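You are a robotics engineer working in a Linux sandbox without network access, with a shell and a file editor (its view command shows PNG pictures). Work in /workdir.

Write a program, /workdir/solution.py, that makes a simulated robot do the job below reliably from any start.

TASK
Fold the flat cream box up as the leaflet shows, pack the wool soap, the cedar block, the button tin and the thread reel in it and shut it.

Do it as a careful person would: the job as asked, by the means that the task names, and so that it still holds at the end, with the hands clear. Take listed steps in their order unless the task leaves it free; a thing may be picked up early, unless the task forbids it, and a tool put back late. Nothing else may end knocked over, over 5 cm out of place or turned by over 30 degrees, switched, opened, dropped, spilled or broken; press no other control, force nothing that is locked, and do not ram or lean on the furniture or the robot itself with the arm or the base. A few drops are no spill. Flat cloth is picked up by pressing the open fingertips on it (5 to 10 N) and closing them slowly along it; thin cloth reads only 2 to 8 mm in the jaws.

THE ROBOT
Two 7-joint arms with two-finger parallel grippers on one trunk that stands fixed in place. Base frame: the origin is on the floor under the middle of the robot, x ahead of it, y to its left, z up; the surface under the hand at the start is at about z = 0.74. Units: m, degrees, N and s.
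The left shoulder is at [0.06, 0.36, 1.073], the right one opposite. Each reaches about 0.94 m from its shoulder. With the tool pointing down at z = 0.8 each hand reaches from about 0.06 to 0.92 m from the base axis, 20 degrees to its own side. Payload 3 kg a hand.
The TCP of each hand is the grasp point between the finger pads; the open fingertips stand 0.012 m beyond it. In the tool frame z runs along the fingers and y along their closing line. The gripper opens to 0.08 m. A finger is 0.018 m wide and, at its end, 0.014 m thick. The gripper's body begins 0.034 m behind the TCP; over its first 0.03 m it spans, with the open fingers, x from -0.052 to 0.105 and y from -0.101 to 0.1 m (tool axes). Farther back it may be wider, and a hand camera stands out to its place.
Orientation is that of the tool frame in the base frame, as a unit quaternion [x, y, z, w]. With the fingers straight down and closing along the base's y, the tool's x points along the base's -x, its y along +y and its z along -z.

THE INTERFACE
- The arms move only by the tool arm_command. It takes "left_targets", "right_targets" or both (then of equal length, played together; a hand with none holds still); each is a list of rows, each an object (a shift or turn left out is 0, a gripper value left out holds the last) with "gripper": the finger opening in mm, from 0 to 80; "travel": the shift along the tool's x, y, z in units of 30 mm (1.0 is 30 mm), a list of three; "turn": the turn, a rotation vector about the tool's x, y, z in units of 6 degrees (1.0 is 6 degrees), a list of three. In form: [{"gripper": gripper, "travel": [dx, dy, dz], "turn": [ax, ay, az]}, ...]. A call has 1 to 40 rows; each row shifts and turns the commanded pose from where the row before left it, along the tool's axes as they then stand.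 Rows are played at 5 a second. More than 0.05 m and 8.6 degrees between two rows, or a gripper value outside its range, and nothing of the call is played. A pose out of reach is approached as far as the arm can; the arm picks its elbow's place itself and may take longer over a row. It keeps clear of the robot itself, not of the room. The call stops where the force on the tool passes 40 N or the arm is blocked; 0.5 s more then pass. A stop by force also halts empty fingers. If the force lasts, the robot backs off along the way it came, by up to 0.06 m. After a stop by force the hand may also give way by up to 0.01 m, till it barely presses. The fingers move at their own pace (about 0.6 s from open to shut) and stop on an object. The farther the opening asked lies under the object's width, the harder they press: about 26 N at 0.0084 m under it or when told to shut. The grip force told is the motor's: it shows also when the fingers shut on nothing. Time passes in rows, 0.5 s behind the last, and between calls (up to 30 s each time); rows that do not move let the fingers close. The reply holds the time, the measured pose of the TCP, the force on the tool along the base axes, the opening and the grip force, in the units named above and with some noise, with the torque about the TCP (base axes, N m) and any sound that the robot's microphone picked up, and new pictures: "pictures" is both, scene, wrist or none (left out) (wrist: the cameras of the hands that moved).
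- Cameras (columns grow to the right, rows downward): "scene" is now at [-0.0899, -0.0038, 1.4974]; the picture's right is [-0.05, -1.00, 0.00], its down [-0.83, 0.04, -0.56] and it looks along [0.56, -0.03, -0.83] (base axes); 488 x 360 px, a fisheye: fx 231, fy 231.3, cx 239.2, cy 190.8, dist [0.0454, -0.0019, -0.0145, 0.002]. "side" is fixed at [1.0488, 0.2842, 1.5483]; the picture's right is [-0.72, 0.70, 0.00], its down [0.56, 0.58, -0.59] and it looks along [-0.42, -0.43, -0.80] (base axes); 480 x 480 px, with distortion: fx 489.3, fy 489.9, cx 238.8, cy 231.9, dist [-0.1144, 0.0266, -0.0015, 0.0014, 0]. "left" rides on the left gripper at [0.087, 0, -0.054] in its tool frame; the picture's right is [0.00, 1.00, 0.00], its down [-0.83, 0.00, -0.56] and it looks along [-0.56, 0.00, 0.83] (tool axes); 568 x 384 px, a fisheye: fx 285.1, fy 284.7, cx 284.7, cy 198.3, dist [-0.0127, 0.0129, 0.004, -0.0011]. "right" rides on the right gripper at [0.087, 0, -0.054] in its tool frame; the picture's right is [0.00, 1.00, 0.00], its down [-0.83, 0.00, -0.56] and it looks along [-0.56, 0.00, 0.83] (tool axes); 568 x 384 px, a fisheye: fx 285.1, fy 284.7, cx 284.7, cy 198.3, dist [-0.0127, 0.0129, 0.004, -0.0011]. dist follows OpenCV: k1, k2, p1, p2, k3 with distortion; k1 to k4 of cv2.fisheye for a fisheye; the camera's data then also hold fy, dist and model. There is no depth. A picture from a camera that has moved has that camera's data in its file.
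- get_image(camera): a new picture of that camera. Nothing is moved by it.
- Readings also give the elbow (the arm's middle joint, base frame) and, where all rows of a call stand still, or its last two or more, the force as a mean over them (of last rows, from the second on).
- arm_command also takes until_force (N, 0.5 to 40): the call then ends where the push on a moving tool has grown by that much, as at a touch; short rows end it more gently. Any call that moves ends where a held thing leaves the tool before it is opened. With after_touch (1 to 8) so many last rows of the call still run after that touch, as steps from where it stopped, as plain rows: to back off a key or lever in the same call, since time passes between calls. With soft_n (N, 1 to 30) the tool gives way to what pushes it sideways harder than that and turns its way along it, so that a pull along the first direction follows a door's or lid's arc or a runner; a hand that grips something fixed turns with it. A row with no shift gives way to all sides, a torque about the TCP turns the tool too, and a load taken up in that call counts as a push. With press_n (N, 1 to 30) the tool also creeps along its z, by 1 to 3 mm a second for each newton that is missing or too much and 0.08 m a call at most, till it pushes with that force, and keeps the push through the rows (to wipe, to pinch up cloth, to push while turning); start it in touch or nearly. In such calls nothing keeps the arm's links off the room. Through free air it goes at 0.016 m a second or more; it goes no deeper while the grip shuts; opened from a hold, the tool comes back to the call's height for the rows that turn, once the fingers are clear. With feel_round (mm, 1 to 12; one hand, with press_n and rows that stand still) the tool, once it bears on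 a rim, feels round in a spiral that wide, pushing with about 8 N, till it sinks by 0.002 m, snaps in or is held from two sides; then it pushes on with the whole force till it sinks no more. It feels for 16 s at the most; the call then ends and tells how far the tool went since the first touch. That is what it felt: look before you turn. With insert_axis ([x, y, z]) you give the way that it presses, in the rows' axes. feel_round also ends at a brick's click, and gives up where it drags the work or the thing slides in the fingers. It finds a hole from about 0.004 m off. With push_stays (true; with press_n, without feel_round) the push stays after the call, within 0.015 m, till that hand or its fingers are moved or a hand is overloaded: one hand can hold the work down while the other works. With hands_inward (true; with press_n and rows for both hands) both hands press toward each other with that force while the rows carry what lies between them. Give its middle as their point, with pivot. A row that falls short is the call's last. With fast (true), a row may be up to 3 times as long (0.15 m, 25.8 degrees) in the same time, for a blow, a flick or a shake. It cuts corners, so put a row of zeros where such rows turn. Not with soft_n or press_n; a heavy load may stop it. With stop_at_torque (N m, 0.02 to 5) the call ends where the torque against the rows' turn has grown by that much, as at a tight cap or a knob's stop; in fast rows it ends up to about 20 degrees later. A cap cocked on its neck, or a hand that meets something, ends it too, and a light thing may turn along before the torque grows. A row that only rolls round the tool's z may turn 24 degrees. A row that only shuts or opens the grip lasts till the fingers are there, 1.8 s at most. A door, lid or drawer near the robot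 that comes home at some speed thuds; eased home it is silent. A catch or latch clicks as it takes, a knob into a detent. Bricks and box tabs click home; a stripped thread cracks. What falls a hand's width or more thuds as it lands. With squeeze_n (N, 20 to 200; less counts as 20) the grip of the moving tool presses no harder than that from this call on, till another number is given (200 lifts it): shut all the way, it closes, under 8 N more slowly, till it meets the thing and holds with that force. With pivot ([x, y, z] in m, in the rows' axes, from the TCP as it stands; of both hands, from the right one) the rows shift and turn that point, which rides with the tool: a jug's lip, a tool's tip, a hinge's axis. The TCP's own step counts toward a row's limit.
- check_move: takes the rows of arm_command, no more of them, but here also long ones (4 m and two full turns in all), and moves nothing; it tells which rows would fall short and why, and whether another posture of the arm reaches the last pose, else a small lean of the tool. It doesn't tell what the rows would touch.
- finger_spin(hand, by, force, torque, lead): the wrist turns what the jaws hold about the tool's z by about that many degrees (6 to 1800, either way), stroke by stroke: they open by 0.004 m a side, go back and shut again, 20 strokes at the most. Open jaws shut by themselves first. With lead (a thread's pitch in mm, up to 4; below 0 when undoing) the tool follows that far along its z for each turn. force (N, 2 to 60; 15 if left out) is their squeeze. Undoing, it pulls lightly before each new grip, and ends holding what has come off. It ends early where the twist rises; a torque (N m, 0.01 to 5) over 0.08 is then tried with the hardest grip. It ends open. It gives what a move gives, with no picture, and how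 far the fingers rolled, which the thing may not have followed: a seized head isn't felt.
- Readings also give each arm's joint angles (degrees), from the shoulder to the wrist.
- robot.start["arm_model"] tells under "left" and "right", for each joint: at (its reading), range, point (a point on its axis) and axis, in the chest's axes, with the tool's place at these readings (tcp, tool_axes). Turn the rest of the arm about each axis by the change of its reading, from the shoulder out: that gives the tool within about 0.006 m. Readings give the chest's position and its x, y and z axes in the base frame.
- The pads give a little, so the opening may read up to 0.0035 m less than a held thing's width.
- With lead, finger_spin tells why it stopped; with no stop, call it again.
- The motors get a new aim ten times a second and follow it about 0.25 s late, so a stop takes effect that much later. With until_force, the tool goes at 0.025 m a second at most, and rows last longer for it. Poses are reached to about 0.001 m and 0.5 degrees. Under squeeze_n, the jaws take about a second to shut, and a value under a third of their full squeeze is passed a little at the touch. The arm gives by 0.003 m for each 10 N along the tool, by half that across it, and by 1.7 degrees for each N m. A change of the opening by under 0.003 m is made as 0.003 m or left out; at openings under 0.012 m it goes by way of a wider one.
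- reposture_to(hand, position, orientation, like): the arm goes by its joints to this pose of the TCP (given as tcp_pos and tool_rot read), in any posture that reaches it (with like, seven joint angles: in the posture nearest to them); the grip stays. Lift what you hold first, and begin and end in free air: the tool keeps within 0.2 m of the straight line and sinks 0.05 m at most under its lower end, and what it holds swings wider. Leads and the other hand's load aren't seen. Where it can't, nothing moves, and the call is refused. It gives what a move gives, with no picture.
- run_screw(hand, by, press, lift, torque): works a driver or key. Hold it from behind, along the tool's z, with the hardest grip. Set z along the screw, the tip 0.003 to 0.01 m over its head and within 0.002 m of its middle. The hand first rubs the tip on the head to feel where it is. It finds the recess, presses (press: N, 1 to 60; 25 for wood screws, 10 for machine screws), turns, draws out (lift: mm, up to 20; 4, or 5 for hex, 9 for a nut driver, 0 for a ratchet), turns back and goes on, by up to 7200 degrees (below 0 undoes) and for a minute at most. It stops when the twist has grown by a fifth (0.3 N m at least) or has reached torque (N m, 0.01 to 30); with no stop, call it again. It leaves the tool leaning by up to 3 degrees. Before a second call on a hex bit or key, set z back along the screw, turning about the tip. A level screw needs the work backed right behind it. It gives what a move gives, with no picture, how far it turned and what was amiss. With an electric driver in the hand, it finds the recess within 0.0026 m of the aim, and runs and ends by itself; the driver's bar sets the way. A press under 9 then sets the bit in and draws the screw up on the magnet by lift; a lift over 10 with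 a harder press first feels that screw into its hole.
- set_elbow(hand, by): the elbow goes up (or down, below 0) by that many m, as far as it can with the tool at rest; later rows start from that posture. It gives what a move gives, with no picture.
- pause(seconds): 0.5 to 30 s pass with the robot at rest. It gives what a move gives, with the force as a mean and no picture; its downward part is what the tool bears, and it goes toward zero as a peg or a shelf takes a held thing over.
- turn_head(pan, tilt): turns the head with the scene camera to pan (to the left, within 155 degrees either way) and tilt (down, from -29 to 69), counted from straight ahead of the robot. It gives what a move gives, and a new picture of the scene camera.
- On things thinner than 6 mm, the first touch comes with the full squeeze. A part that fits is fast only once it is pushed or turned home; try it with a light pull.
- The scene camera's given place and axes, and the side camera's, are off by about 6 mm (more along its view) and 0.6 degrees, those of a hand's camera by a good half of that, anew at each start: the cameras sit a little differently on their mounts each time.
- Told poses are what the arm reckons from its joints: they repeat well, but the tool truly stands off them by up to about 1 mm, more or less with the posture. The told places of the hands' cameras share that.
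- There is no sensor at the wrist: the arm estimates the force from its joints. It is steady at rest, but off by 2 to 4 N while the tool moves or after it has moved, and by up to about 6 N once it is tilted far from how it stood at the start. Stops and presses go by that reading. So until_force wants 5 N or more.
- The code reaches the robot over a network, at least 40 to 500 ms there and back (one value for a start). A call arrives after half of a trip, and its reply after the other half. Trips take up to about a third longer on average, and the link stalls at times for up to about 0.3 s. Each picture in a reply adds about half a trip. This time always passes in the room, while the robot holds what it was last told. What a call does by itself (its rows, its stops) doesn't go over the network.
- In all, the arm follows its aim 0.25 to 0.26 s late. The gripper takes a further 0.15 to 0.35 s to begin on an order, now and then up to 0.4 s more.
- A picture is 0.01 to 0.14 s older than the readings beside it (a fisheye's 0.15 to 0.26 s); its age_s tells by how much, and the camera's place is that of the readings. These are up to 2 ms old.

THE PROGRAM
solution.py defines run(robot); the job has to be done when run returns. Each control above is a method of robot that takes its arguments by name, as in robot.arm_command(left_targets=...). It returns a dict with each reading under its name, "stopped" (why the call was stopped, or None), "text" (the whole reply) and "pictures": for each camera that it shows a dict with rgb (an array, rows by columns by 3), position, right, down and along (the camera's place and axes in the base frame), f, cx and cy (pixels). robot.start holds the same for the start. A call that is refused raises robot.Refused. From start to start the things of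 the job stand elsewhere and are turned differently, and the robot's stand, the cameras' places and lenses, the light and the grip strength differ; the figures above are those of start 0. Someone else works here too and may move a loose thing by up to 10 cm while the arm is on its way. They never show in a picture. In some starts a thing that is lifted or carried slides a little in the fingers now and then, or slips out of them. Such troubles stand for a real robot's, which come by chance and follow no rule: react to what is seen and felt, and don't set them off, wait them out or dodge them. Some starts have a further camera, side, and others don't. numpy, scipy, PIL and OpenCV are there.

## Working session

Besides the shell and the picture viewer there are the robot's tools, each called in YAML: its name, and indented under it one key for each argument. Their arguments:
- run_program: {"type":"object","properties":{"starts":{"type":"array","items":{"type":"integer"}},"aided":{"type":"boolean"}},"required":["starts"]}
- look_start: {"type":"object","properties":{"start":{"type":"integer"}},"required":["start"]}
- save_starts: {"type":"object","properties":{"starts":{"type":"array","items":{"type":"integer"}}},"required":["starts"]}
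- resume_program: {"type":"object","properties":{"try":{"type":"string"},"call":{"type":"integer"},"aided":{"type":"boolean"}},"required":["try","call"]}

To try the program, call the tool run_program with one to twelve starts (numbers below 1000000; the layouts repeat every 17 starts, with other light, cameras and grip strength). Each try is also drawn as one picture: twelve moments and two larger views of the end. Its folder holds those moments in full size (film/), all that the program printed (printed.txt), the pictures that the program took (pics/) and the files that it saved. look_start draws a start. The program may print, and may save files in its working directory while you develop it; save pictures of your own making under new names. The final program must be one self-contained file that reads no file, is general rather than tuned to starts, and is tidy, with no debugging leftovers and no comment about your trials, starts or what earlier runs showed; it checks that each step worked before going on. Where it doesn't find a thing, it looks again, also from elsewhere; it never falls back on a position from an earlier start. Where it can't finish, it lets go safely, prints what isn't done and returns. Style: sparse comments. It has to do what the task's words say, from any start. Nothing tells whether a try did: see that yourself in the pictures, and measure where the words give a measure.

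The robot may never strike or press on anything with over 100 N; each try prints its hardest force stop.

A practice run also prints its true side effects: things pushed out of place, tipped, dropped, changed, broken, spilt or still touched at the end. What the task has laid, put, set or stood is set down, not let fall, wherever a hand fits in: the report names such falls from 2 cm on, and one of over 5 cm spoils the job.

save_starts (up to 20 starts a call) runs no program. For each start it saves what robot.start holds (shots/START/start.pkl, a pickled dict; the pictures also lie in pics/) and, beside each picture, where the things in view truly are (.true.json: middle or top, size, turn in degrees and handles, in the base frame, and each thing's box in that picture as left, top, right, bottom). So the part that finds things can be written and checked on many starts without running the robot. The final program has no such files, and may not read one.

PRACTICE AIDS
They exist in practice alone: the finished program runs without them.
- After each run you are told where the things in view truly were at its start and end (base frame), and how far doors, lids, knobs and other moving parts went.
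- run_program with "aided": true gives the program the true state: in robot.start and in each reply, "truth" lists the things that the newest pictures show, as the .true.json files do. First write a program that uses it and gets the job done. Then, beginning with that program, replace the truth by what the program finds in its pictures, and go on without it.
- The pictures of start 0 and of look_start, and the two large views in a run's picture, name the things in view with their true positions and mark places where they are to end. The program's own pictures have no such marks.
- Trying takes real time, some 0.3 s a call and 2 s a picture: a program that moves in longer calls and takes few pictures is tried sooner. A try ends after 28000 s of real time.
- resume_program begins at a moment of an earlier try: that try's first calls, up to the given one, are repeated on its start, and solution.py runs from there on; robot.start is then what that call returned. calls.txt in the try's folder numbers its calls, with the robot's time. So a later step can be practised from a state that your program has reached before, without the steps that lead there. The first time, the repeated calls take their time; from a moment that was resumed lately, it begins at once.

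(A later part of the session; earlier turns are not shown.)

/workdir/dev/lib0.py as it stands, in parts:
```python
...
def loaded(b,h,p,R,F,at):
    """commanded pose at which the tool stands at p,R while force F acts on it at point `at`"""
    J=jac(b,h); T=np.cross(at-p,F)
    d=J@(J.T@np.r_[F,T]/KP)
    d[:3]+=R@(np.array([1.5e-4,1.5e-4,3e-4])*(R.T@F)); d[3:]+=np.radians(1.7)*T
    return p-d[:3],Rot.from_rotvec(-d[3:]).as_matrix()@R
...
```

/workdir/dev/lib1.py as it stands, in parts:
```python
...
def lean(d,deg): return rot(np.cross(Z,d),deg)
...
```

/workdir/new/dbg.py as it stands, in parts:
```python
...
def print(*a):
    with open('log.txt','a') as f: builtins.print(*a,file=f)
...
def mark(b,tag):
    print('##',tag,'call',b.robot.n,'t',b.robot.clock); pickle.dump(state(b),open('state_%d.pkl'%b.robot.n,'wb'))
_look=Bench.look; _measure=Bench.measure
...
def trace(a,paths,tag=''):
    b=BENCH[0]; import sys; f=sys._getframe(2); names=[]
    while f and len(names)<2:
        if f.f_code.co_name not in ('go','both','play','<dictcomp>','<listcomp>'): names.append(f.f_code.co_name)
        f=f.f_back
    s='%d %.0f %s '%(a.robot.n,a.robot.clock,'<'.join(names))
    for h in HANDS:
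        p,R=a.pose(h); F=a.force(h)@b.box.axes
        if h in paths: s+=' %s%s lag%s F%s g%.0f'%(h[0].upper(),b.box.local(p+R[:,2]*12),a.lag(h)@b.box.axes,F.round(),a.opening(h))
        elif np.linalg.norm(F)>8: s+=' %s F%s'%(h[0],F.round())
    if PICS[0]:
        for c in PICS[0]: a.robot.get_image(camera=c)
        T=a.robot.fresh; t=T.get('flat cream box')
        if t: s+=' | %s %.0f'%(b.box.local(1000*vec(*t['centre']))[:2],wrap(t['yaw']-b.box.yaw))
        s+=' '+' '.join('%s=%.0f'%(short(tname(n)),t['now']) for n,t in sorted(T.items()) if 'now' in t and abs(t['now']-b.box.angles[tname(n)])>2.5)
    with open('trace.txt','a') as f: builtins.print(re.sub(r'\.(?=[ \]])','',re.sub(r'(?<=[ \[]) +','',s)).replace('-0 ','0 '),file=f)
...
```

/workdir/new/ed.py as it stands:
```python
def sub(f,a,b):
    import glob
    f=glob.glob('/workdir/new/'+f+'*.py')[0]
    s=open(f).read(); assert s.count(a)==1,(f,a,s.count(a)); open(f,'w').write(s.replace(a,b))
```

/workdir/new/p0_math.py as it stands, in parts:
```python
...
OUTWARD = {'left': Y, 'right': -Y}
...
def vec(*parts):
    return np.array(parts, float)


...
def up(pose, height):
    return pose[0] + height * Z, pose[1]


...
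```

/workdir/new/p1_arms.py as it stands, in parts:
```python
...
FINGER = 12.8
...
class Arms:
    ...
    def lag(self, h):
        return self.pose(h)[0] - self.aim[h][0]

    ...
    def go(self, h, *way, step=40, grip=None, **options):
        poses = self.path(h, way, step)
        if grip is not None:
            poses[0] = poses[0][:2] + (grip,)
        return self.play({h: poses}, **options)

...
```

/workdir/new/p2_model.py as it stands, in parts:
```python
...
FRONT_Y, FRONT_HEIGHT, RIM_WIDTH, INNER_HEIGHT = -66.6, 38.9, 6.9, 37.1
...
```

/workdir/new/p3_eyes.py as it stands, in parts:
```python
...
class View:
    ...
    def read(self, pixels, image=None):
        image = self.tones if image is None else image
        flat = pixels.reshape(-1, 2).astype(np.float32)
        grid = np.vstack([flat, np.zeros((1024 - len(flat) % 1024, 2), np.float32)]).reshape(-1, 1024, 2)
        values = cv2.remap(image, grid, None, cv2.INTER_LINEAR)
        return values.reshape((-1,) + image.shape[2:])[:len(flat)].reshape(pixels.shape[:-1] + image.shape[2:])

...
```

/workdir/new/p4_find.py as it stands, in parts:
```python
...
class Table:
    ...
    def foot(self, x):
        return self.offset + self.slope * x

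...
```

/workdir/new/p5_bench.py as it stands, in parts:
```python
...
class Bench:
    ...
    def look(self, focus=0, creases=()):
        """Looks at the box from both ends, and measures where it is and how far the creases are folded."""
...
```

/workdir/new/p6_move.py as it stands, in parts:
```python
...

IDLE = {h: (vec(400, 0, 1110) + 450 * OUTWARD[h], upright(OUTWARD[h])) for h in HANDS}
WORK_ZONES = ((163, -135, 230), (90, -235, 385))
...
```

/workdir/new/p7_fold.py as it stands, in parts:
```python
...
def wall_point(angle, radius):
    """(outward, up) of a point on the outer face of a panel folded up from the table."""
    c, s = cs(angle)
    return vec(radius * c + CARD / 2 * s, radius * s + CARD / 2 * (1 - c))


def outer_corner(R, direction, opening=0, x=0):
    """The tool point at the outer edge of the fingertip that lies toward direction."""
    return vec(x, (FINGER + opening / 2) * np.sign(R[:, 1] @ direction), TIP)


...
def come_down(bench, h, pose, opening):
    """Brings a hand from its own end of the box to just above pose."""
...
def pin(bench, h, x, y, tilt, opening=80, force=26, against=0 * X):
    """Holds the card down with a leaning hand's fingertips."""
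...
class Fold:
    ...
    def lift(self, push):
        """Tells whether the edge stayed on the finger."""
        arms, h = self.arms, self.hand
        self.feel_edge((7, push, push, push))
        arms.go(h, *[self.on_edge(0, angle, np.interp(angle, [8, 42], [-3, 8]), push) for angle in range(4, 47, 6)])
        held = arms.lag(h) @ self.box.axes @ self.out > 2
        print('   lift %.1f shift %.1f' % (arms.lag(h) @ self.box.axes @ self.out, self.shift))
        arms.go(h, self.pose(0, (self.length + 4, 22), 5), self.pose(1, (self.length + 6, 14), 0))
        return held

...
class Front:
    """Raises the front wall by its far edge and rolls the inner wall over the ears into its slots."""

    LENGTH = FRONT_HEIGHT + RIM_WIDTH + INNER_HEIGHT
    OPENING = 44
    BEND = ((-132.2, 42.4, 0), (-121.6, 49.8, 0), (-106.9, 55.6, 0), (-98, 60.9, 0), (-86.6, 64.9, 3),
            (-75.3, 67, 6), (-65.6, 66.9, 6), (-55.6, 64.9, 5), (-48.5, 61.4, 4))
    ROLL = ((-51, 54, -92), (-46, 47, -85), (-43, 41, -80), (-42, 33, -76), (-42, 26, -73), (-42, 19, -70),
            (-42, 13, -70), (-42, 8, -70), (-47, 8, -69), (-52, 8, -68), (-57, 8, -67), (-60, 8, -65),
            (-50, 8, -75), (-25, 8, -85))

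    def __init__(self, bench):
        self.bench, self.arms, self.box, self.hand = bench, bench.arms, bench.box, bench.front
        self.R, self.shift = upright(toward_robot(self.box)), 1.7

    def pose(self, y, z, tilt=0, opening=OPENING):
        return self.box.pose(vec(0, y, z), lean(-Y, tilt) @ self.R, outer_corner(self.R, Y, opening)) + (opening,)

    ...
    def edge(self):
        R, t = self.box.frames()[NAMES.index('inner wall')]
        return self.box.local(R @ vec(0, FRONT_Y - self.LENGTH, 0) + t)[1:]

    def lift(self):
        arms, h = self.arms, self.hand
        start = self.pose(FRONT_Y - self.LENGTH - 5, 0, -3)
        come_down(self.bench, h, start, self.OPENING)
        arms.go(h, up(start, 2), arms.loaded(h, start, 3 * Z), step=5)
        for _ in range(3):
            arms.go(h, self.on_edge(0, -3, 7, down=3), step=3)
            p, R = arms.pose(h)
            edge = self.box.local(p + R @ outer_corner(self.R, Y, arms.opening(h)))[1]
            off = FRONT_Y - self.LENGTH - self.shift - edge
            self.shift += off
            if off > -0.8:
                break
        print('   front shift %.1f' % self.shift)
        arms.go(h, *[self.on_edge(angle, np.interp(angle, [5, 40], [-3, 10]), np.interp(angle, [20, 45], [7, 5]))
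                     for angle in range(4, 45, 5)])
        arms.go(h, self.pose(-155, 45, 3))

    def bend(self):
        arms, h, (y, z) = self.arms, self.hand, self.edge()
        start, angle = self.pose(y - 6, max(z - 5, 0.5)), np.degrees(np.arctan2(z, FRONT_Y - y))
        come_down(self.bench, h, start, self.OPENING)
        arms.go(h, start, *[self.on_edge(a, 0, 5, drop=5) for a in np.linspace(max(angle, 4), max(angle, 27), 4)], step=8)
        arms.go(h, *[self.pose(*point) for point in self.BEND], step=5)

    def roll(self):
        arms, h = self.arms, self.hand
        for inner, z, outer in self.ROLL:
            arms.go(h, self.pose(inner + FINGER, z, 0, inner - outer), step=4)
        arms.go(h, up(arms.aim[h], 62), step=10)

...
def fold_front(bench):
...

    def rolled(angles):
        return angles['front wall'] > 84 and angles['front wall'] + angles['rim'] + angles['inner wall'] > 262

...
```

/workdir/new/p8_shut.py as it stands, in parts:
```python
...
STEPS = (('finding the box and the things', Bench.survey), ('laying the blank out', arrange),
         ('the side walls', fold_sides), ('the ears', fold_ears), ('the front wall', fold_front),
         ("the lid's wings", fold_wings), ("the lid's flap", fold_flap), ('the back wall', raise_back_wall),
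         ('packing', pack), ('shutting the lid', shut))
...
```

```bash
cd /workdir/new; ./lg 2
```

```text
=== runs/095_start17
## survey call 22 t 27.8
  carry 34 button tin right turn 270 tilt 0 lift 10 2 [395. -31.] -> [380. -32.] off [ 1. -1.] err (array([0., 0.]), 0, 0)
  carry 48 thread reel right turn 270 tilt 0 lift 10 2 [ 445. -150.] -> [ 444. -196.] off [-1.  0.] err (array([-1.,  1.]), 0, 0)
  look 53 ag=0.89 at [593.4 -20.7 740.3] 185.2 err [0.4 0.3] 0.2
  look 61 ag=0.90 at [579.4  49.7 740.1] 181.7 err [ 0.4 -0.3] -0.3
  look 69 ag=0.88 at [573.8  57.4 740. ] 180.6 err [-0.2 -0.6] -0.4
## arrange call 69 t 90.9
  look 72 ag=0.90 at [573.9  58.2 740. ] 180.6 err [-0.1  0.2] -0.4
   lift -0.5 shift 0.5
  look 87 ag=0.90 at [574.8  58.1 740. ] 180.3 err [-0.2  0.1] 0.3 Rside=12 Rbe=-3(0) Rfe=-1(0)
  look 101 ag=0.91 at [575.8  58.7 740. ] 179.9 err [-0.2 -0.3] -0.1 Rside=89(90) Rbe=-24(-24) Rfe=-24(-24)
   lift 3.9 shift 1.7
  look 120 ag=0.89 at [576.8  59.  740. ] 180.2 err [-0.2  0. ] 0.2 Lside=87 Lbe=-13(-13) Lfe=-12(-13)
## fold_sides call 120 t 195.8
  look 138 ag=0.84 at [577.   59.3 740. ] 180.2 err [-0.   0.3] 0.2 Rside=83(83) Rbe=91(90) Lside=80 Lbe=89(88)
  look 158 ag=0.80 at [576.8  59.4 740. ] 180.2 err [-0.2  0.4] 0.2 Rside=90(90) Rfe=91(90) Lside=87 Lfe=90(90)
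## fold_ears call 158 t 285.1
  look 161 ag=0.79 at [577.   59.7 740. ] 180.2 err [0.  0.7] 0.2
   front shift 1.7
  look 175 ag=0.81 at [577.6  59.3 740. ] 180.4 err [-0.4  0.3] 0.4 front=12(11) rim=-1(0) inner=-1(0)
  look 208 ag=0.70 at [579.1  56.  740. ] 180.7 err [0.1 2. ] -0.3 front=50(49) rim=100(56) inner=7(57)
  look 242 ag=0.42 at [579.3  53.1 740. ] 180.6 err [ 0.3 24.1] -0.4 front=67(39) rim=90(56) inner=9(57) Lfe=90(81)
  look 242 ag=0.70 at [579.5  29.9 740. ] 180.5 err [0.5 0.9] -0.5 front=40(39) rim=97(56) inner=11(57) Lfe=90(81)
  look 275 ag=0.25 at [585.3  29.9 740. ] 181.5 err [-1.7 49.9] -0.5 front=36(32) rim=100(52) inner=9(44) Lfe=90(82)
  look 275 ag=0.60 at [586.9 -22.8 740. ] 182.1 err [-0.1 -2.8] 0.1 front=24(32) rim=84(52) inner=12(44) Lfe=90(82)
  look 308 ag=0.46 at [589.3 -24.9 740. ] 185.0 err [-0.7 13.1] -0.0 front=45(23) rim=93(56) inner=14(57)
  look 308 ag=0.70 at [590.5 -37.5 740. ] 185.0 err [0.5 0.5] 0.0 front=24(23) rim=96(56) inner=13(57)
  look 341 ag=0.69 at [590.7 -33.8 740. ] 185.0 err [0.7 0.2] 0.0 front=24(20) rim=95(56) inner=12(57)
  look 374 ag=0.69 at [591.  -31.6 740. ] 184.7 err [-0.   0.4] -0.3 front=19(16) rim=96(56) inner=13(57)
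  look 407 ag=0.39 at [592.  -29.9 740. ] 184.6 err [  2.  -15.9] -0.4 front=72(18) rim=45(56) inner=14(57)
  look 407 ag=0.68 at [590.  -13.2 740. ] 184.9 err [-0.   0.8] -0.1 front=21(18) rim=96(56) inner=13(57)
Traceback (most recent call last):
  File "solution.py", line 1606, in drive
    f(b); mark(b,f.__name__)
    ~^^^
  File "solution.py", line 1366, in fold_front
    persist(bench, 'rolling the front wall', -30, creases, rolled, action, 8)
    ~~~~~~~^^^^^^^^^^^^^^^^^^^^^^^^^^^^^^^^^^^^^^^^^^^^^^^^^^^^^^^^^^^^^^^^^^
  File "solution.py", line 1206, in persist
    raise Failed(what + ' did not work')
<run_path>.Failed: rolling the front wall did not work
=== runs/095_start21
## survey call 22 t 30.9
  carry 34 wool soap right turn 90 tilt 10 lift 10 2 [ 791. -118.] -> [ 816. -120.] off [-1. -1.] err (array([1., 2.]), 4, 0)
  carry 48 button tin left turn 90 tilt 0 lift 28 2 [453. 201.] -> [ 424. -136.] off [0. 0.] err (array([-1.,  0.]), 0, 0)
   STOP 51 stopped in row 2 (right hand): the force on the tool passed its limit at 57 N (the readings are from after the
clearing the way: stopped in row 2 (right hand): the force on the tool passed its limit at 57 N (the readings are from after the stop); the commanded pose is now the measured one
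  carry 64 thread reel left turn 90 tilt 0 lift 10 2 [447.  60.] -> [424.  60.] off [ 0. -1.] err (array([-1., -1.]), 0, 0)
  look 69 ag=0.87 at [626.9  83.8 740.1] 351.5 err [-0.1 -0.2] -0.5
  look 77 ag=0.86 at [616.7  23.8 739.8] 357.4 err [-0.3 -0.2] 0.4
  look 85 ag=0.86 at [613.7  16.5 739.9] 359.1 err [-0.3 -1.5] 0.1
## arrange call 85 t 128.6
  look 88 ag=0.87 at [613.6  18.  739.9] 359.1 err [-0.4 -0. ] 0.1
   lift 3.8 shift 1.1
  look 107 ag=0.85 at [613.6  18.8 739.9] 359.4 err [-0.4  0.8] 0.4 Rside=86(87) Rbe=-12(-13) Rfe=-13(-13)
   lift 3.1 shift 0.9
  look 126 ag=0.87 at [614.6  19.  739.9] 359.0 err [-0.4  0. ] 0.0 Lside=89(89) Lbe=-21(-20) Lfe=-20(-20)
## fold_sides call 126 t 224.0
  look 144 ag=0.82 at [615.4  19.5 739.9] 359.0 err [-0.6  0.5] 0.0 Rside=82 Rbe=89(88) Lside=82(82) Lbe=91(90)
  look 164 ag=0.77 at [615.8  19.2 739.9] 359.1 err [-0.2  0.2] 0.1 Rside=87 Rfe=92(91) Lside=89(89) Lfe=92(91)
## fold_ears call 164 t 318.5
  look 167 ag=0.76 at [615.7  18.6 739.9] 359.1 err [-0.3 -0.4] 0.1
   front shift 1.0
  look 181 ag=0.78 at [616.4  18.9 739.9] 359.0 err [-0.6 -0.1] -0.0 front=1(0) rim=1(-0) inner=-2(0)
   front shift 1.2
  look 195 ag=0.76 at [616.5  18.5 739.9] 358.8 err [-0.5 -0.5] -0.2 front=14(11) rim=-2(0) inner=-2(0)
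   STOP 212 stopped in row 1 (right hand): the held thing left the tool; the commanded pose is now the measured one
  look 228 ag=0.67 at [618.7  18.8 739.9] 358.8 err [-0.3 -5.2] -0.2 front=57(51) rim=99(56) inner=4(58) Rfe=92(89)
  look 262 ag=0.44 at [621.6  19.7 739.9] 357.8 err [ -1.4 -21.3] -0.2 front=66(40) rim=93(56) inner=5(58)
  look 262 ag=0.68 at [622.3  39.6 739.9] 357.8 err [-0.7 -1.4] -0.2 front=42(40) rim=99(56) inner=7(58)
  look 295 ag=0.39 at [621.5  43.2 739.9] 358.2 err [ -1.5 -25.8] 0.2 front=69(39) rim=90(56) inner=10(58) Rfe=92(84) Lfe=92(86)
  look 295 ag=0.64 at [622.2  67.1 739.9] 358.3 err [-0.8 -1.9] 0.3 front=40(39) rim=99(56) inner=12(58) Rfe=92(84) Lfe=92(86)
  look 328 ag=0.45 at [623.1  73.7 739.9] 358.2 err [ -0.9 -18.3] 0.2 front=60(37) rim=89(56) inner=11(58) Rfe=92(83) Lfe=92(85)
  look 328 ag=0.63 at [623.6  88.7 739.9] 358.2 err [-0.4 -3.3] 0.2 front=42(37) rim=99(56) inner=12(58) Rfe=92(83) Lfe=92(85)
  look 361 ag=0.41 at [622.8  92.9 739.9] 358.1 err [ -1.2 -24.1] 0.1 front=66(37) rim=88(56) inner=13(58) Rfe=92(81) Lfe=92(85)
  look 361 ag=0.59 at [623.5 115.  739.9] 358.1 err [-0.5 -2. ] 0.1 front=39(37) rim=89(56) inner=24(58) Rfe=92(81) Lfe=92(85)
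  look 394 ag=0.33 at [622.8 114.6 739.9] 358.3 err [ -1.2 -31.4] 0.3 front=60(36) rim=84(56) inner=106(58) Rfe=92(80) Lfe=92(85)
  look 394 ag=0.54 at [623.7 144.3 739.9] 358.2 err [-0.3 -1.7] 0.2 front=39(36) rim=89(56) inner=23(58) Rfe=92(80) Lfe=92(85)
  look 394 ag=0.41 at [624.1 157.7 739.9] 358.3 err [ 0.1 11.7] 0.3 front=21(36) rim=90(56) inner=19(58) Rfe=92(80) Lfe=92(85)
  look 402 ag=0.55 at [623.6 141.2 739.9] 358.2 err [-0.4 -4.8] 0.2 front=44(36) rim=87(56) inner=24(58) Rfe=92(80) Lfe=92(85)
Traceback (most recent call last):
  File "solution.py", line 1606, in drive
    f(b); mark(b,f.__name__)
    ~^^^
  File "solution.py", line 1366, in fold_front
    persist(bench, 'rolling the front wall', -30, creases, rolled, action, 8)
    ~~~~~~~^^^^^^^^^^^^^^^^^^^^^^^^^^^^^^^^^^^^^^^^^^^^^^^^^^^^^^^^^^^^^^^^^^
  File "solution.py", line 1206, in persist
    raise Failed(what + ' did not work')
<run_path>.Failed: rolling the front wall did not work
21:40:39
```

```bash
cd /workdir; awk '$1>=176 && $1<=205' runs/095_start17/trace.txt | cut -c1-130; echo; awk '$1>=200 && $1<=224' runs/095_start21/trace.txt | cut -c1-130;  awk '$1>=46 && $1<=54' runs/095_start21/trace.txt | cut -c1-170
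```

```text
176 316 come_down<pin R[0.3 44.2 60.8] lag[0.3 -0.5 -0.4] F[0 0 0] g0
177 319 come_down<pin R[0.4 45 15.5] lag[0.4 0.3 1.3] F[1 0 1] g0
178 321 pin<action R[1.3 44.9 6.4] lag[-0.6 0.2 9.6] F[5 3 20] g0
179 324 come_down<bend L[2 -189.8 66.3] lag[1.9 -0.8 0.3] F[-2 -1 1] g44 r F[4 2 19]
180 327 come_down<bend L[-0.6 -188.7 19.2] lag[-0.7 0.2 0.2] F[1 -1 2] g44 r F[3 1 19]
181 329 bend<action L[-0.4 -177.2 32.3] lag[-0.8 -1 0.3] F[-3 -4 -0] g43 r F[2 1 19]
182 334 bend<action L[-0.9 -82.3 60.7] lag[-1 0.9 1.8] F[-4 -2 5] g44 r F[2 2 20]
183 337 action<attempt R[1.1 115.5 77.3] lag[0.7 0.6 0.9] F[-1 1 1] g0
184 338 roll<action L[-1.2 -70.8 55.2] lag[-1.2 0.7 1.2] F[-3 -2 3] g41
185 339 roll<action L[-1.4 -65.1 48.2] lag[-1.5 0.4 1.2] F[-3 -1 4] g41
186 341 roll<action L[-1.5 -61.5 42.6] lag[-1.6 0.1 1.6] F[-3 -3 5] g36
187 342 roll<action L[-1.7 -59.6 35.6] lag[-1.7 -0.5 2.6] F[-1 -1 7] g33
188 343 roll<action L[-2.1 -57 30.3] lag[-2 0.5 4.3] F[-2 0 8] g30
189 345 roll<action L[-1.8 -56.1 22 ] lag[-1.8 -0.1 3 ] F[-4 0 9] g28
190 346 roll<action L[-1.7 -57.1 16.2] lag[-1.7 -1 3.2] F[-3 -2 8] g28
191 347 roll<action L[-1.5 -56.7 11.3] lag[-1.5 -0.6 3.3] F[-3 -2 7] g28
192 348 roll<action L[-0.8 -57.4 9.6] lag[-0.8 0.6 1.6] F[-3 0 6] g24
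193 350 roll<action L[-1.3 -60.4 9.9] lag[-1.4 -0.4 1.9] F[0 -1 6] g17
194 351 roll<action L[-1.2 -62.2 9.6] lag[-1.3 -0.1 1.6] F[0 0 5] g12
195 352 roll<action L[-1.1 -62.2 9.5] lag[-1.2 0.4 1.5] F[-2 2 3] g9
196 354 roll<action L[-0.7 -62.9 8 ] lag[-0.8 -0.3 0 ] F[-2 1 -0] g26
197 355 roll<action L[-0.7 -54.9 8.3] lag[-0.7 0.2 0.3] F[-2 -1 0] g60
198 357 roll<action L[-1.6 -54.4 70.4] lag[-1.6 0.7 0.4] F[-1 -1 -1] g60
199 359 come_down<press L[-1.5 -62.4 101.5] lag[-1.5 0.7 0.5] F[-1 -2 1] g0
200 362 come_down<press L[0 -63.8 54.6] lag[0 -0.7 0.6] F[-4 -1 3] g0
201 363 press<action L[-0.5 -63.2 42.5] lag[-0.9 0 1.9] F[1 0 6] g0
202 364 press<action L[-0.2 -63.8 41.8] lag[-1.2 -0.4 3.6] F[0 0 9] g0
203 365 press<action L[-0.2 -63.7 41.6] lag[-1.7 -0.1 5.8] F[-2 1 12] g0
204 366 ease_off<attempt L[-0.3 -64.5 45.9] lag[-0.1 -0.7 0.3] F[-2 1 2] g0 R[1 115.3 82.4] lag[0.1 0 1.1] F[1 -1 1] g0
205 367 fly<look L[0.1 -64.6 138.1] lag[0.3 -0.8 0.1] F[-3 -1 0] g0 R[1.1 116.1 140 ] lag[0.2 0.8 1 ] F[-1 -1 1] g0

200 393 come_down<bend l F[-2 2 20] R[0 -188 20.3] lag[-0.1 0.6 0.3] F[0 0 0] g44
201 395 bend<action l F[-1 2 19] R[-0.5 -176.4 33.3] lag[-0.2 -0.3 1.2] F[1 -1 -0] g44
202 401 bend<action l F[-1 2 20] R[0.3 -83 63.2] lag[0.3 -0.1 4.2] F[0 -1 4] g44
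203 403 action<attempt L[-1.1 114.4 75.9] lag[-0.8 0 -0.4] F[1 1 -2] g0
204 405 roll<action R[0.7 -70.4 57.7] lag[0.7 0.9 3.6] F[0 0 3] g41
205 406 roll<action R[0.7 -64.5 50.8] lag[0.7 0.8 3.8] F[1 0 3] g38
206 407 roll<action R[0.6 -60.2 45 ] lag[0.6 1.1 3.9] F[0 2 4] g38
207 408 roll<action R[0.6 -58.5 38.2] lag[0.5 0.3 5.1] F[0 -1 5] g34
208 410 roll<action R[1.8 -56.1 32.6] lag[1.8 1.1 6.5] F[1 -1 8] g31
209 411 roll<action R[1.2 -54.4 25.6] lag[1.1 1.4 6.5] F[1 -1 8] g28
210 412 roll<action R[1.4 -54.8 18.8] lag[1.4 1.1 5.7] F[2 -1 6] g29
211 414 roll<action R[1.1 -55.3 13.1] lag[1.1 0.6 5 ] F[-1 -2 6] g29
212 416 roll<action R[1 -56.4 12.4] lag[0 0 0] F[0 0 -1] g23
213 417 roll<action R[1.6 -59 12 ] lag[1.5 0.9 4 ] F[0 3 6] g18
214 419 roll<action R[1.5 -61.8 11.8] lag[1.4 0.1 3.7] F[0 1 7] g11
215 420 roll<action R[1.5 -62.4 11.6] lag[1.4 0.1 3.5] F[1 2 7] g9
216 422 roll<action R[1.5 -62.4 12.1] lag[1.4 0.1 4 ] F[0 1 0] g25
217 424 roll<action R[0.4 -55.5 7.9] lag[0.4 -0.5 -0.1] F[0 0 -0] g60
218 426 roll<action R[-0.1 -55.7 69.9] lag[-0.1 -0.7 -0.2] F[-1 -1 -2] g60
219 428 come_down<press R[0 -63.9 101.6] lag[-0.1 -0.8 0.6] F[0 0 1] g0
220 430 come_down<press R[0.1 -62.7 53.3] lag[0.1 0.4 -0.8] F[0 0 0] g0
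221 432 press<action R[0.5 -62.2 42.7] lag[0.9 1.1 2.2] F[-1 1 4] g0
222 433 press<action R[0.4 -62.2 41.8] lag[1.3 1.4 3.9] F[0 0 7] g0
223 434 press<action R[0.4 -62.1 41.6] lag[1.9 1.8 6.3] F[-3 -1 14] g0
224 435 ease_off<attempt L[-1.8 114.3 79.6] lag[-0.6 -0.1 -0.4] F[1 2 -2] g0 R[0.6 -62 44.8] lag[0.2 0.1 -0.8] F[1 0 -1] g0
46 73 carry<carry L[-168.7 -247.6 84.2] lag[0.2 -0.8 0.2] F[0 2 -1] g50 r F[5 25 -10]
47 75 carry<carry L[-168.5 -247 84.3] lag[0.4 -0.2 0.3] F[0 2 -0] g80 r F[4 26 -10]
49 76 ease_off<attempt L[-167.5 -247.5 88.6] lag[1 -0.5 0.3] F[1 1 -1] g80 R[-147.2 -552.1 356 ] lag[-0.9 0.4 -1.2] F[3 30 -15] g80
50 78 fly<carry L[-167.8 -247 138.4] lag[0.6 0 0.4] F[0 2 -1] g80 R[-147.1 -552.4 356.4] lag[-0.8 0.2 -0.8] F[3 28 -16] g80
51 79 fly<carry L[-168.1 -232.9 138.3] lag[0 0 0] F[1 2 -1] g80 R[-147.9 -552.2 357.8] lag[0 0 0] F[0 2 2] g80
52 80 ease_off<attempt L[-169.5 -236.3 142.1] lag[-1.4 -3.4 -0.2] F[0 0 -1] g80 R[-148.1 -552.8 357.8] lag[-0.2 -0.7 -4 ] F[0 6 -3] g80
53 82 fly<carry L[-174.7 -52.2 84 ] lag[0.1 -2.7 -0.9] F[1 1 1] g80 R[-146.2 -554.9 355 ] lag[0.6 6.5 -3 ] F[2 29 -4] g80
```

```bash
cd /workdir; cat dev/g_front.py | cut -c1-240
```

```text
def chain(f,t,i,r):
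    p=np.array([-66,1.5])
    for a,l in ((f,39.4),(f+t,7),(f+t+i,r)):
        c,n=cs(a); p=p+l*np.array([-c,n])
    return p-1.5*np.array([n,c])
class Front:
    L=81.8; G=44; T=12.8
    def __init__(s,j):
        s.j,s.b,s.box,s.h=j,j.b,j.box,j.F; s.off=0
        s.R0=upright(X*np.sign((s.box.B@X)[0])*-1); s.sg=np.sign(s.R0[1,1])
    def pose(s,y,z,al=0,g=None):
        g=s.G if g is None else g
        return s.box.pose(V(0,y-s.off,z),lean(-Y,al)@s.R0,V(0,(s.T+g/2)*s.sg,12))+(g,)
    def tip(s):
        p,R=s.b.meas(s.h); g=s.b.rep[s.h+'_opening']*1000
        return (s.box.B.T@(p+R@V(0,(s.T+g/2)*s.sg,12)-s.box.o)*1000)[1:]+(s.off,0)
    def edge(s,th,al,F,N=0,drop=0):
        c,n=cs(th); x,z=wall_point(th,s.L)
        return s.b.loaded(s.h,s.pose(-66-x,z-drop,al),s.box.B@(-Y*c+Z*n)*F+N*Z)
    def log(s,t): s.j.log(s.h,t+' %s ff=%.0f'%(np.round(s.tip(),1),s.b.rep[s.h+'_finger_force']))
    def lift(s):
        b,h=s.b,s.h; Fr=7
        P=s.pose(-152,0,-3); s.j.enter(h,P,s.G,d=0.02)
        b.go(h,up(P,0.002),b.loaded(h,P,3*Z),step=0.005)
        for k in range(3):
            b.go(h,s.edge(0,-3,Fr,N=3),step=0.003); d=-66-s.L-s.tip()[0]; s.off+=d
            if d>-0.8: break
        s.log('touch %.1f'%s.off)
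        b.go(h,*[s.edge(th,np.interp(th,[5,40],[-3,10]),np.interp(th,[20,45],[Fr,5])) for th in range(4,45,5)]); s.log('lifted')
        b.go(h,s.pose(-152,40,3),s.pose(-156,12,0),pictures='wrist'); s.log('rest')
    def rise(s):
        b,h=s.b,s.h
        s.box.set(b.rep); A=truth_angles(b.rep); E=chain(A['front wall'],A['wall top'],A['inner wall'],35.6)
        th0=np.degrees(np.arctan2(E[1],-66-E[0])); m=5; r=35.6-m
        b.go(h,s.pose(E[0]-4,E[1]-m,0),*[s.edge(th,0,5,drop=m) for th in np.linspace(th0,27,4)],step=0.008); s.log('again')
        b.go(h,*[s.pose(*(chain(*q,35.6)-(-0.7,m)),0) for q in ((19,24,12),(21,38,12),(25,53,12))],step=0.005); s.log('bent')
        W=[((34,54,12,r),0),((44,55,12,r),3),((54,55,12,r),6),((62,56,12,r),6),((70,58,12,r),5),((75,62,12,r),4)]
        b.go(h,*[s.pose(*chain(*q),al) for q,al in W],step=0.005,pictures='wrist'); s.log('over')
        j=s.j; P=j.held.pop(j.K); b.go(j.K,up(P,0.004),(P[0]+s.box.B@V(0,35,8),P[1]),(P[0]+s.box.B@V(0,70,70),P[1]),step=0.02); s.log('alone')
    def pads(s,yi,z,yo):
        return s.pose(yi+s.T,z,0,yi-yo)
    def roll(s):
        b,h=s.b,s.h
        for q in [(-51,54,-92),(-46,47,-85),(-43,41,-80),(-42,33,-76),(-42,26,-73),(-42,19,-70),(-42,13,-70),(-42,8,-70),(-47,8,-69),(-52,8,-68),(-57,8,-67),(-60,8,-65),(-62,8,-62)]:
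            b.go(h,s.pads(*q),step=0.004,pictures='wrist' if q[1] in (26,13) or q[0] in (-52,-62) else 'none'); s.log(str(q))
        b.go(h,s.pads(-50,8,-75),s.pads(-50,8,-75),pictures='wrist'); s.log('open')
        b.go(h,s.pads(-25,8,-85),s.pads(-25,8,-85),s.pads(-25,70,-85),step=0.01,pictures='both'); s.log('left')
def front(j):
    j.hold(j.K,0,52,tilt=24,g=0,N=24,d=0.02)
    f=Front(j); f.lift(); f.rise(); f.roll()
```

```bash
cd /workdir; grep -l "click" runs/*/*.txt | tr '\n' ' '; for r in $(grep -l "(-62, 8, -62)" runs/*/log.txt); do echo "== $r"; grep -A5 -B3 "(-62, 8, -62)" $r | cut -c1-210; done | tail -50
```

```text
runs/065_start0/log.txt runs/090_start9/log.txt == runs/065_start0/log.txt
['stopped in row 1 (left hand): the held thing left the tool; the commanded pose is now the measured one']
(-57, 8, -67) [-43.8   7.7] ff=23 t=195.9 l[ -0.8 -61.3   7.8] F=[ 0.7  1.2 -0.3] H=[] g=9.5 ['stopped in row 1 (left hand): the held thing left the tool; the commanded pose is now the measured one'] | box=[0.6
(-60, 8, -65) [-44.7   7.7] ff=13 t=197.2 l[  0.2 -62.2   7.8] F=[ 1.3  1.  -0.2] H=[] g=9.5  | box=[0.599, -0.021, 0.742] -174.0 t0, Lfe=89.5, Lside=87.9, Rbe=88.3, Rfe=89.5, Rside=90.4, front=89.9, inner=108.
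(-62, 8, -62) [-44.7   7.6] ff=26 t=198.2 l[  0.3 -62.2   7.7] F=[ 1.4  0.9 -0.3] H=[] g=9.5  | box=[0.599, -0.021, 0.742] -174.0 t0, Lfe=89.5, Lside=87.9, Rbe=88.3, Rfe=89.5, Rside=90.4, front=89.9, inner=108.
open [-36.8   7.7] ff=0 t=199.7 l[  0.3 -62.2   7.8] F=[1.5 0.7 0. ] H=[] g=25.2  | box=[0.599, -0.02, 0.742] -174.0 t0, Lfe=89.5, Lside=88.0, Rbe=88.3, Rfe=89.5, Rside=90.4, front=89.4, inner=102.7, top=75.9
left [-12.2  69.8] ff=0 t=202.2 l[  0.1 -55.1  70. ] F=[ 0.3  1.4 -0.7] H=[] g=60.2  | box=[0.599, -0.02, 0.742] -174.0 t0, Lbe=87.7, Lfe=89.5, Lside=88.0, Rbe=88.3, Rfe=89.5, front=89.4, inner=102.1, top=76.6
press [-50.3  42.9] ff=20 t=205.6 l[  0.  -63.1  42.9] F=[ 1.1 -0.5  3.9] H=[] g=0.0 ['heard: click, click'] | box=[0.599, -0.02, 0.742] -174.0 t0, Lbe=87.7, Lfe=89.5, Lside=88.3, Rbe=88.3, Rfe=89.5, front=89.3
press [-50.2  42.7] ff=20 t=206.4 l[  0.  -63.   42.7] F=[ 2.2 -1.7  8.3] H=[] g=0.0  | box=[0.599, -0.02, 0.742] -174.0 t0, Lbe=87.7, Lfe=89.6, Lside=88.3, Rbe=88.3, Rfe=89.5, front=89.5, inner=98.1, top=80.7
press [-49.9  42.7] ff=20 t=207.2 l[  0.  -62.7  42.6] F=[ 4.5  0.2 12.9] H=[] g=0.0  | box=[0.599, -0.02, 0.742] -174.0 t0, Lbe=87.7, Lfe=90.3, Lside=88.3, Rbe=88.3, Rfe=89.5, front=90.0, inner=98.1, top=80.7
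```

```bash
cd /workdir; grep -E "^\(|^open|^left|^press|^over|^alone" runs/065_start0/log.txt | sed -E "s/\['stopped[^]]*\]//; s/t=[0-9.]+ //; s/H=\[[^]]*\]*//; s/box=[^t]*t0,//; s/(Lbe|Rbe|Lside|Rside|back|lid)=[-0-9.]+,? ?//g" | cut -c1-200; for r in 061 062 063 064 066; do echo $r; grep -E "^left|^press" runs/${r}_start0/log.txt | sed -E 's/.*\|//' | cut -c1-200; done
```

```text
(-57, 8, -67) [-43.8   7.7] ff=23 l[ -0.8 -61.3   7.8] F=[ 0.7  1.2 -0.3]  g=9.5  |  Lfe=89.5, Rfe=89.5, front=89.9, inner=108.3, top=71.9
(-60, 8, -65) [-44.7   7.7] ff=13 l[  0.2 -62.2   7.8] F=[ 1.3  1.  -0.2]  g=9.5  |  Lfe=89.5, Rfe=89.5, front=89.9, inner=108.2, top=72.0
(-62, 8, -62) [-44.7   7.6] ff=26 l[  0.3 -62.2   7.7] F=[ 1.4  0.9 -0.3]  g=9.5  |  Lfe=89.5, Rfe=89.5, front=89.9, inner=108.2, top=72.0
open [-36.8   7.7] ff=0 l[  0.3 -62.2   7.8] F=[1.5 0.7 0. ]  g=25.2  |  Lfe=89.5, Rfe=89.5, front=89.4, inner=102.7, top=75.9
left [-12.2  69.8] ff=0 l[  0.1 -55.1  70. ] F=[ 0.3  1.4 -0.7]  g=60.2  |  Lfe=89.5, Rfe=89.5, front=89.4, inner=102.1, top=76.6
press [-50.3  42.9] ff=20 l[  0.  -63.1  42.9] F=[ 1.1 -0.5  3.9]  g=0.0 ['heard: click, click'] |  Lfe=89.5, Rfe=89.5, front=89.3, inner=98.1, top=80.7
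press [-50.2  42.7] ff=20 l[  0.  -63.   42.7] F=[ 2.2 -1.7  8.3]  g=0.0  |  Lfe=89.6, Rfe=89.5, front=89.5, inner=98.1, top=80.7
press [-49.9  42.7] ff=20 l[  0.  -62.7  42.6] F=[ 4.5  0.2 12.9]  g=0.0  |  Lfe=90.3, Rfe=89.5, front=90.0, inner=98.1, top=80.7
press [-49.7  42.5] ff=20 l[  0.1 -62.5  42.5] F=[ 1.8  0.1 15.1]  g=0.0  |  Lfe=90.4, Rfe=89.6, front=90.1, inner=97.6, top=81.2
061
062
063
 box=[0.597, -0.006, 0.777] -174.0 t11, Lbe=87.8, Lfe=89.1, Lside=89.6, Rbe=88.4, Rfe=89.2, back=2.4, front=84.4, inner=44.3, lid=1.9, top=84.7
064
066grep: runs/061_start0/log.txt: No such file or directory
```

```bash
cd /workdir/new; python3 - <<'E'
from ed import sub
s=open('p7_fold.py').read()
a=s.index("    def roll(self):"); b=s.index("    def rolled(angles):")
s=s[:a]+'''    def gather(self):
        """Raises a wall that has sprung back half rolled: the outer finger lifts it, the inner one bears on it."""
        x, z = wall_point(min(self.box.angles['front wall'], 50), FRONT_HEIGHT)
        way = [self.box.pose(vec(0, y, height), lean(-Y, tilt) @ self.R, outer_corner(self.R, -Y, opening - 2 * FINGER)) + (opening,)
               for y, height, tilt, opening in ((FRONT_Y - x - 9, max(z - 8, 1), 32, 58),) + self.GATHER]
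        come_down(self.bench, self.hand, way[0], way[0][2])
        for pose in way:
            self.arms.go(self.hand, pose, step=4)

    def roll(self, first):
        arms, h, holder = self.arms, self.hand, self.bench.back
        p, R = arms.pose(holder)
        arms.go(holder, *[(p + self.box.axes @ step, R) for step in ((0, 0, 4), (0, 35, 8), (0, 70, 70))], step=20)
        for inner, z, outer in self.ROLL[first:]:
            arms.go(h, self.pose(inner + FINGER, z, 0, inner - outer), step=4)

    def latch(self):
        """Drags the pinched inner wall down into its slots; tells whether its tabs clicked."""
        arms, h = self.arms, self.hand
        pinch = arms.aim[h]
        for force in (12, 20, 26, 31):
            arms.go(h, arms.loaded(h, up(pinch, -4), force * Z), step=3)
            clicked = 'click' in arms.reply['text']
            if clicked:
                break
        arms.go(h, up(pinch, -5), step=4)
        arms.go(h, arms.aim[h], grip=60)
        arms.go(h, up(pinch, 62), step=10)
        return clicked

    def press(self):
        arms, h, rim = self.arms, self.hand, self.box.pose(vec(0, -63, 43), self.R)
        come_down(self.bench, h, up(rim, 3), 0)
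        arms.go(h, arms.loaded(h, rim, 14 * Z), step=3)


def fold_front(bench):
    def action(count):
        front, angles = Front(bench), bench.box.angles
        pin(bench, bench.back, 0, 52, 24, 0, 24)
        if front.edge()[1] < 5 and angles['front wall'] < 30:
            return front.lift()
        if angles['rim'] + angles['inner wall'] < 70:
            front.bend()
            front.roll(0)
        else:
            front.gather()
            front.roll(3)
        if not front.latch():
            front.press()

'''+s[b:]
s=s.replace("""(-57, 8, -67), (-60, 8, -65),
            (-50, 8, -75), (-25, 8, -85))""","""(-57, 8, -67), (-60, 8, -65))
    GATHER = ((-90, 26, 28, 50), (-82, 29, 20, 43), (-78, 30, 14, 37))""")
s=s.replace("        print('   front shift %.1f' % self.shift)\n","").replace("        print('   lift %.1f shift %.1f' % (arms.lag(h) @ self.box.axes @ self.out, self.shift))\n","")
open('p7_fold.py','w').write(s)
sub('p6',"vec(400, 0, 1110) + 450 * OUTWARD[h]","vec(430, 0, 1120) + 330 * OUTWARD[h]")
sub('dbg',"""    if PICS[0]:
        for c in PICS[0]: a.robot""","""    s+=' e%.0f'%(1000*a.reply['right_elbow'][1])
    if PICS[0]:
        for c in PICS[0]: a.robot""")
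sub('dbg',"""        elif np.linalg.norm(F)>8: s+=' %s F%s'%(h[0],F.round())
""","""        elif np.linalg.norm(F)>8: s+=' %s F%s'%(h[0],F.round())
        if np.linalg.norm(F)>9 and p[2]>850: print('   AIRFORCE',a.robot.n,names,h,p,a.force(h),a.reply[h+'_elbow'])
""")
sub('dbg',"""    print('##',tag,'call',b.robot.n,'t',b.robot.clock);""","""    print('##',tag,'call',b.robot.n,'t',b.robot.clock,*(['table near %.0f left %.0f foot %.0f'%(b.table.near,b.table.left,b.table.foot(600))] if tag=='survey' else []));""")
E
cat > extra.py <<'E'
def dbg_front(b): b.look(-30,{'front wall': (0, 93), 'rim': (0, 100), 'inner wall': (0, 110)}); PICS[0]=['left','right']
STAGES=[s for _,s in STEPS]; STAGES.insert(4,dbg_front)
E
cp ../runs/095_start17/state_158.pkl ../runs/095_start17/state_208.pkl; ./bld 095 208 dbg_front fold_front
```

```text
(no output)
```

resume_program:
  try: "095_start17"
  call: 208
  aided: true

```text
start 17: the program ran to its end; ended at 527 s after 223 calls; force stops 3, the hardest at 48 N; side effects: none; picture: runs/096_start17/film.png
truly, at the start (base frame, m): flat cream box middle [0.593, -0.021, 0.741], turned -175.0 degrees; wool soap middle [0.826, 0.025, 0.749], turned -48.0 degrees; flat cream box inside top [0.593, -0.022, 0.743], turned -175.0 degrees; cedar block middle [0.783, -0.215, 0.749], turned -140.0 degrees; button tin middle [0.395, -0.03, 0.749], turned 49.0 degrees; thread reel middle [0.446, -0.148, 0.75], turned 32.0 degrees; flat cream box right lid wing middle [0.518, -0.198, 0.741], turned to 0.0 degrees (shut 90.0, open 0.0); flat cream box lid flap middle [0.615, -0.264, 0.741], turned to 0.0 degrees (shut 90.0, open 0.0); flat cream box lid middle [0.608, -0.187, 0.741], turned to -0.0 degrees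 (shut 90.0, open 0.0); flat cream box right back ear middle [0.501, -0.115, 0.741], turned to 0.0 degrees (shut 90.0, open 0.0); flat cream box inner wall middle [0.581, 0.11, 0.741], turned to 0.0 degrees (shut 90.0, open 0.0); flat cream box wall top middle [0.583, 0.088, 0.741], turned to -0.0 degrees (shut 90.0, open 0.0); box leaflet middle [0.661, -0.431, 0.873], turned -180.0 degrees; flat cream box back wall middle [0.601, -0.107, 0.741], turned to -0.0 degrees (shut 90.0, open 0.0); flat cream box left front ear middle [0.686, 0.075, 0.741], turned to -0.0 degrees (shut 90.0, open 0.0); flat cream box front wall middle [0.585, 0.065, 0.741], turned to -0.0 degrees (shut 90.0, open 0.0)
truly, at the end (base frame, m): flat cream box middle [0.557, 0.091, 0.748], turned 159.0 degrees; wool soap middle [0.826, 0.025, 0.749], turned -48.0 degrees; flat cream box inside top [0.557, 0.089, 0.75], turned 159.0 degrees; cedar block middle [0.783, -0.215, 0.749], turned -140.0 degrees; button tin middle [0.374, -0.031, 0.749], turned 35.0 degrees; thread reel middle [0.444, -0.197, 0.75], turned 32.0 degrees; flat cream box inner wall middle [0.591, 0.168, 0.793], turned to 65.7 degrees (shut 90.0, open 0.0); flat cream box wall top middle [0.594, 0.181, 0.777], turned to 28.5 degrees (shut 90.0, open 0.0); flat cream box left front ear middle [0.636, 0.13, 0.764], turned to 85.7 degrees (shut 90.0, open 0.0); flat cream box front wall middle [0.588, 0.167, 0.761], turned to 41.7 degrees (shut 90.0, open 0.0); flat cream box left side middle [0.635, 0.061, 0.761], turned to 87.0 degrees (shut 90.0, open 0.0); flat cream box right front ear middle [0.528, 0.17, 0.772], turned to 89.9 degrees (shut 90.0, open 0.0); flat cream box left lid wing middle [0.581, -0.1, 0.743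], turned to 0.5 degrees (shut 90.0, open 0.0); flat cream box left back ear middle [0.592, 0.009, 0.764], turned to 87.9 degrees (shut 90.0, open 0.0); box leaflet middle [0.661, -0.431, 0.873], turned -180.0 degrees; flat cream box right side middle [0.483, 0.12, 0.774], turned to 89.9 degrees (shut 90.0, open 0.0)
truly, parts that move: flat cream box right lid wing turns from 90 (shut) to 0 (open) degrees: 0 at the start, 0 to 0.1 on the way, 0.1 at the end; flat cream box lid flap turns from 90 (shut) to 0 (open) degrees: 0 at the start, 0 to 0.2 on the way, 0.2 at the end; flat cream box lid turns from 90 (shut) to 0 (open) degrees: -0 at the start, -0.1 to 1 on the way, 0.3 at the end; flat cream box right back ear turns from 90 (shut) to 0 (open) degrees: 0 at the start, -49.7 to 156.8 on the way, 89.3 at the end; flat cream box inner wall turns from 90 (shut) to 0 (open) degrees: 0 at the start, 0 to 113.5 on the way, 65.7 at the end; flat cream box wall top turns from 90 (shut) to 0 (open) degrees: -0 at the start, -0.3 to 98.6 on the way, 28.5 at the end; flat cream box back wall turns from 90 (shut) to 0 (open) degrees: -0 at the start, -0.2 to 1.7 on the way, 0.7 at the end; flat cream box left front ear turns from 90 (shut) to 0 (open) degrees: -0 at the start, -27.9 to 157.2 on the way, 85.7 at the end
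```

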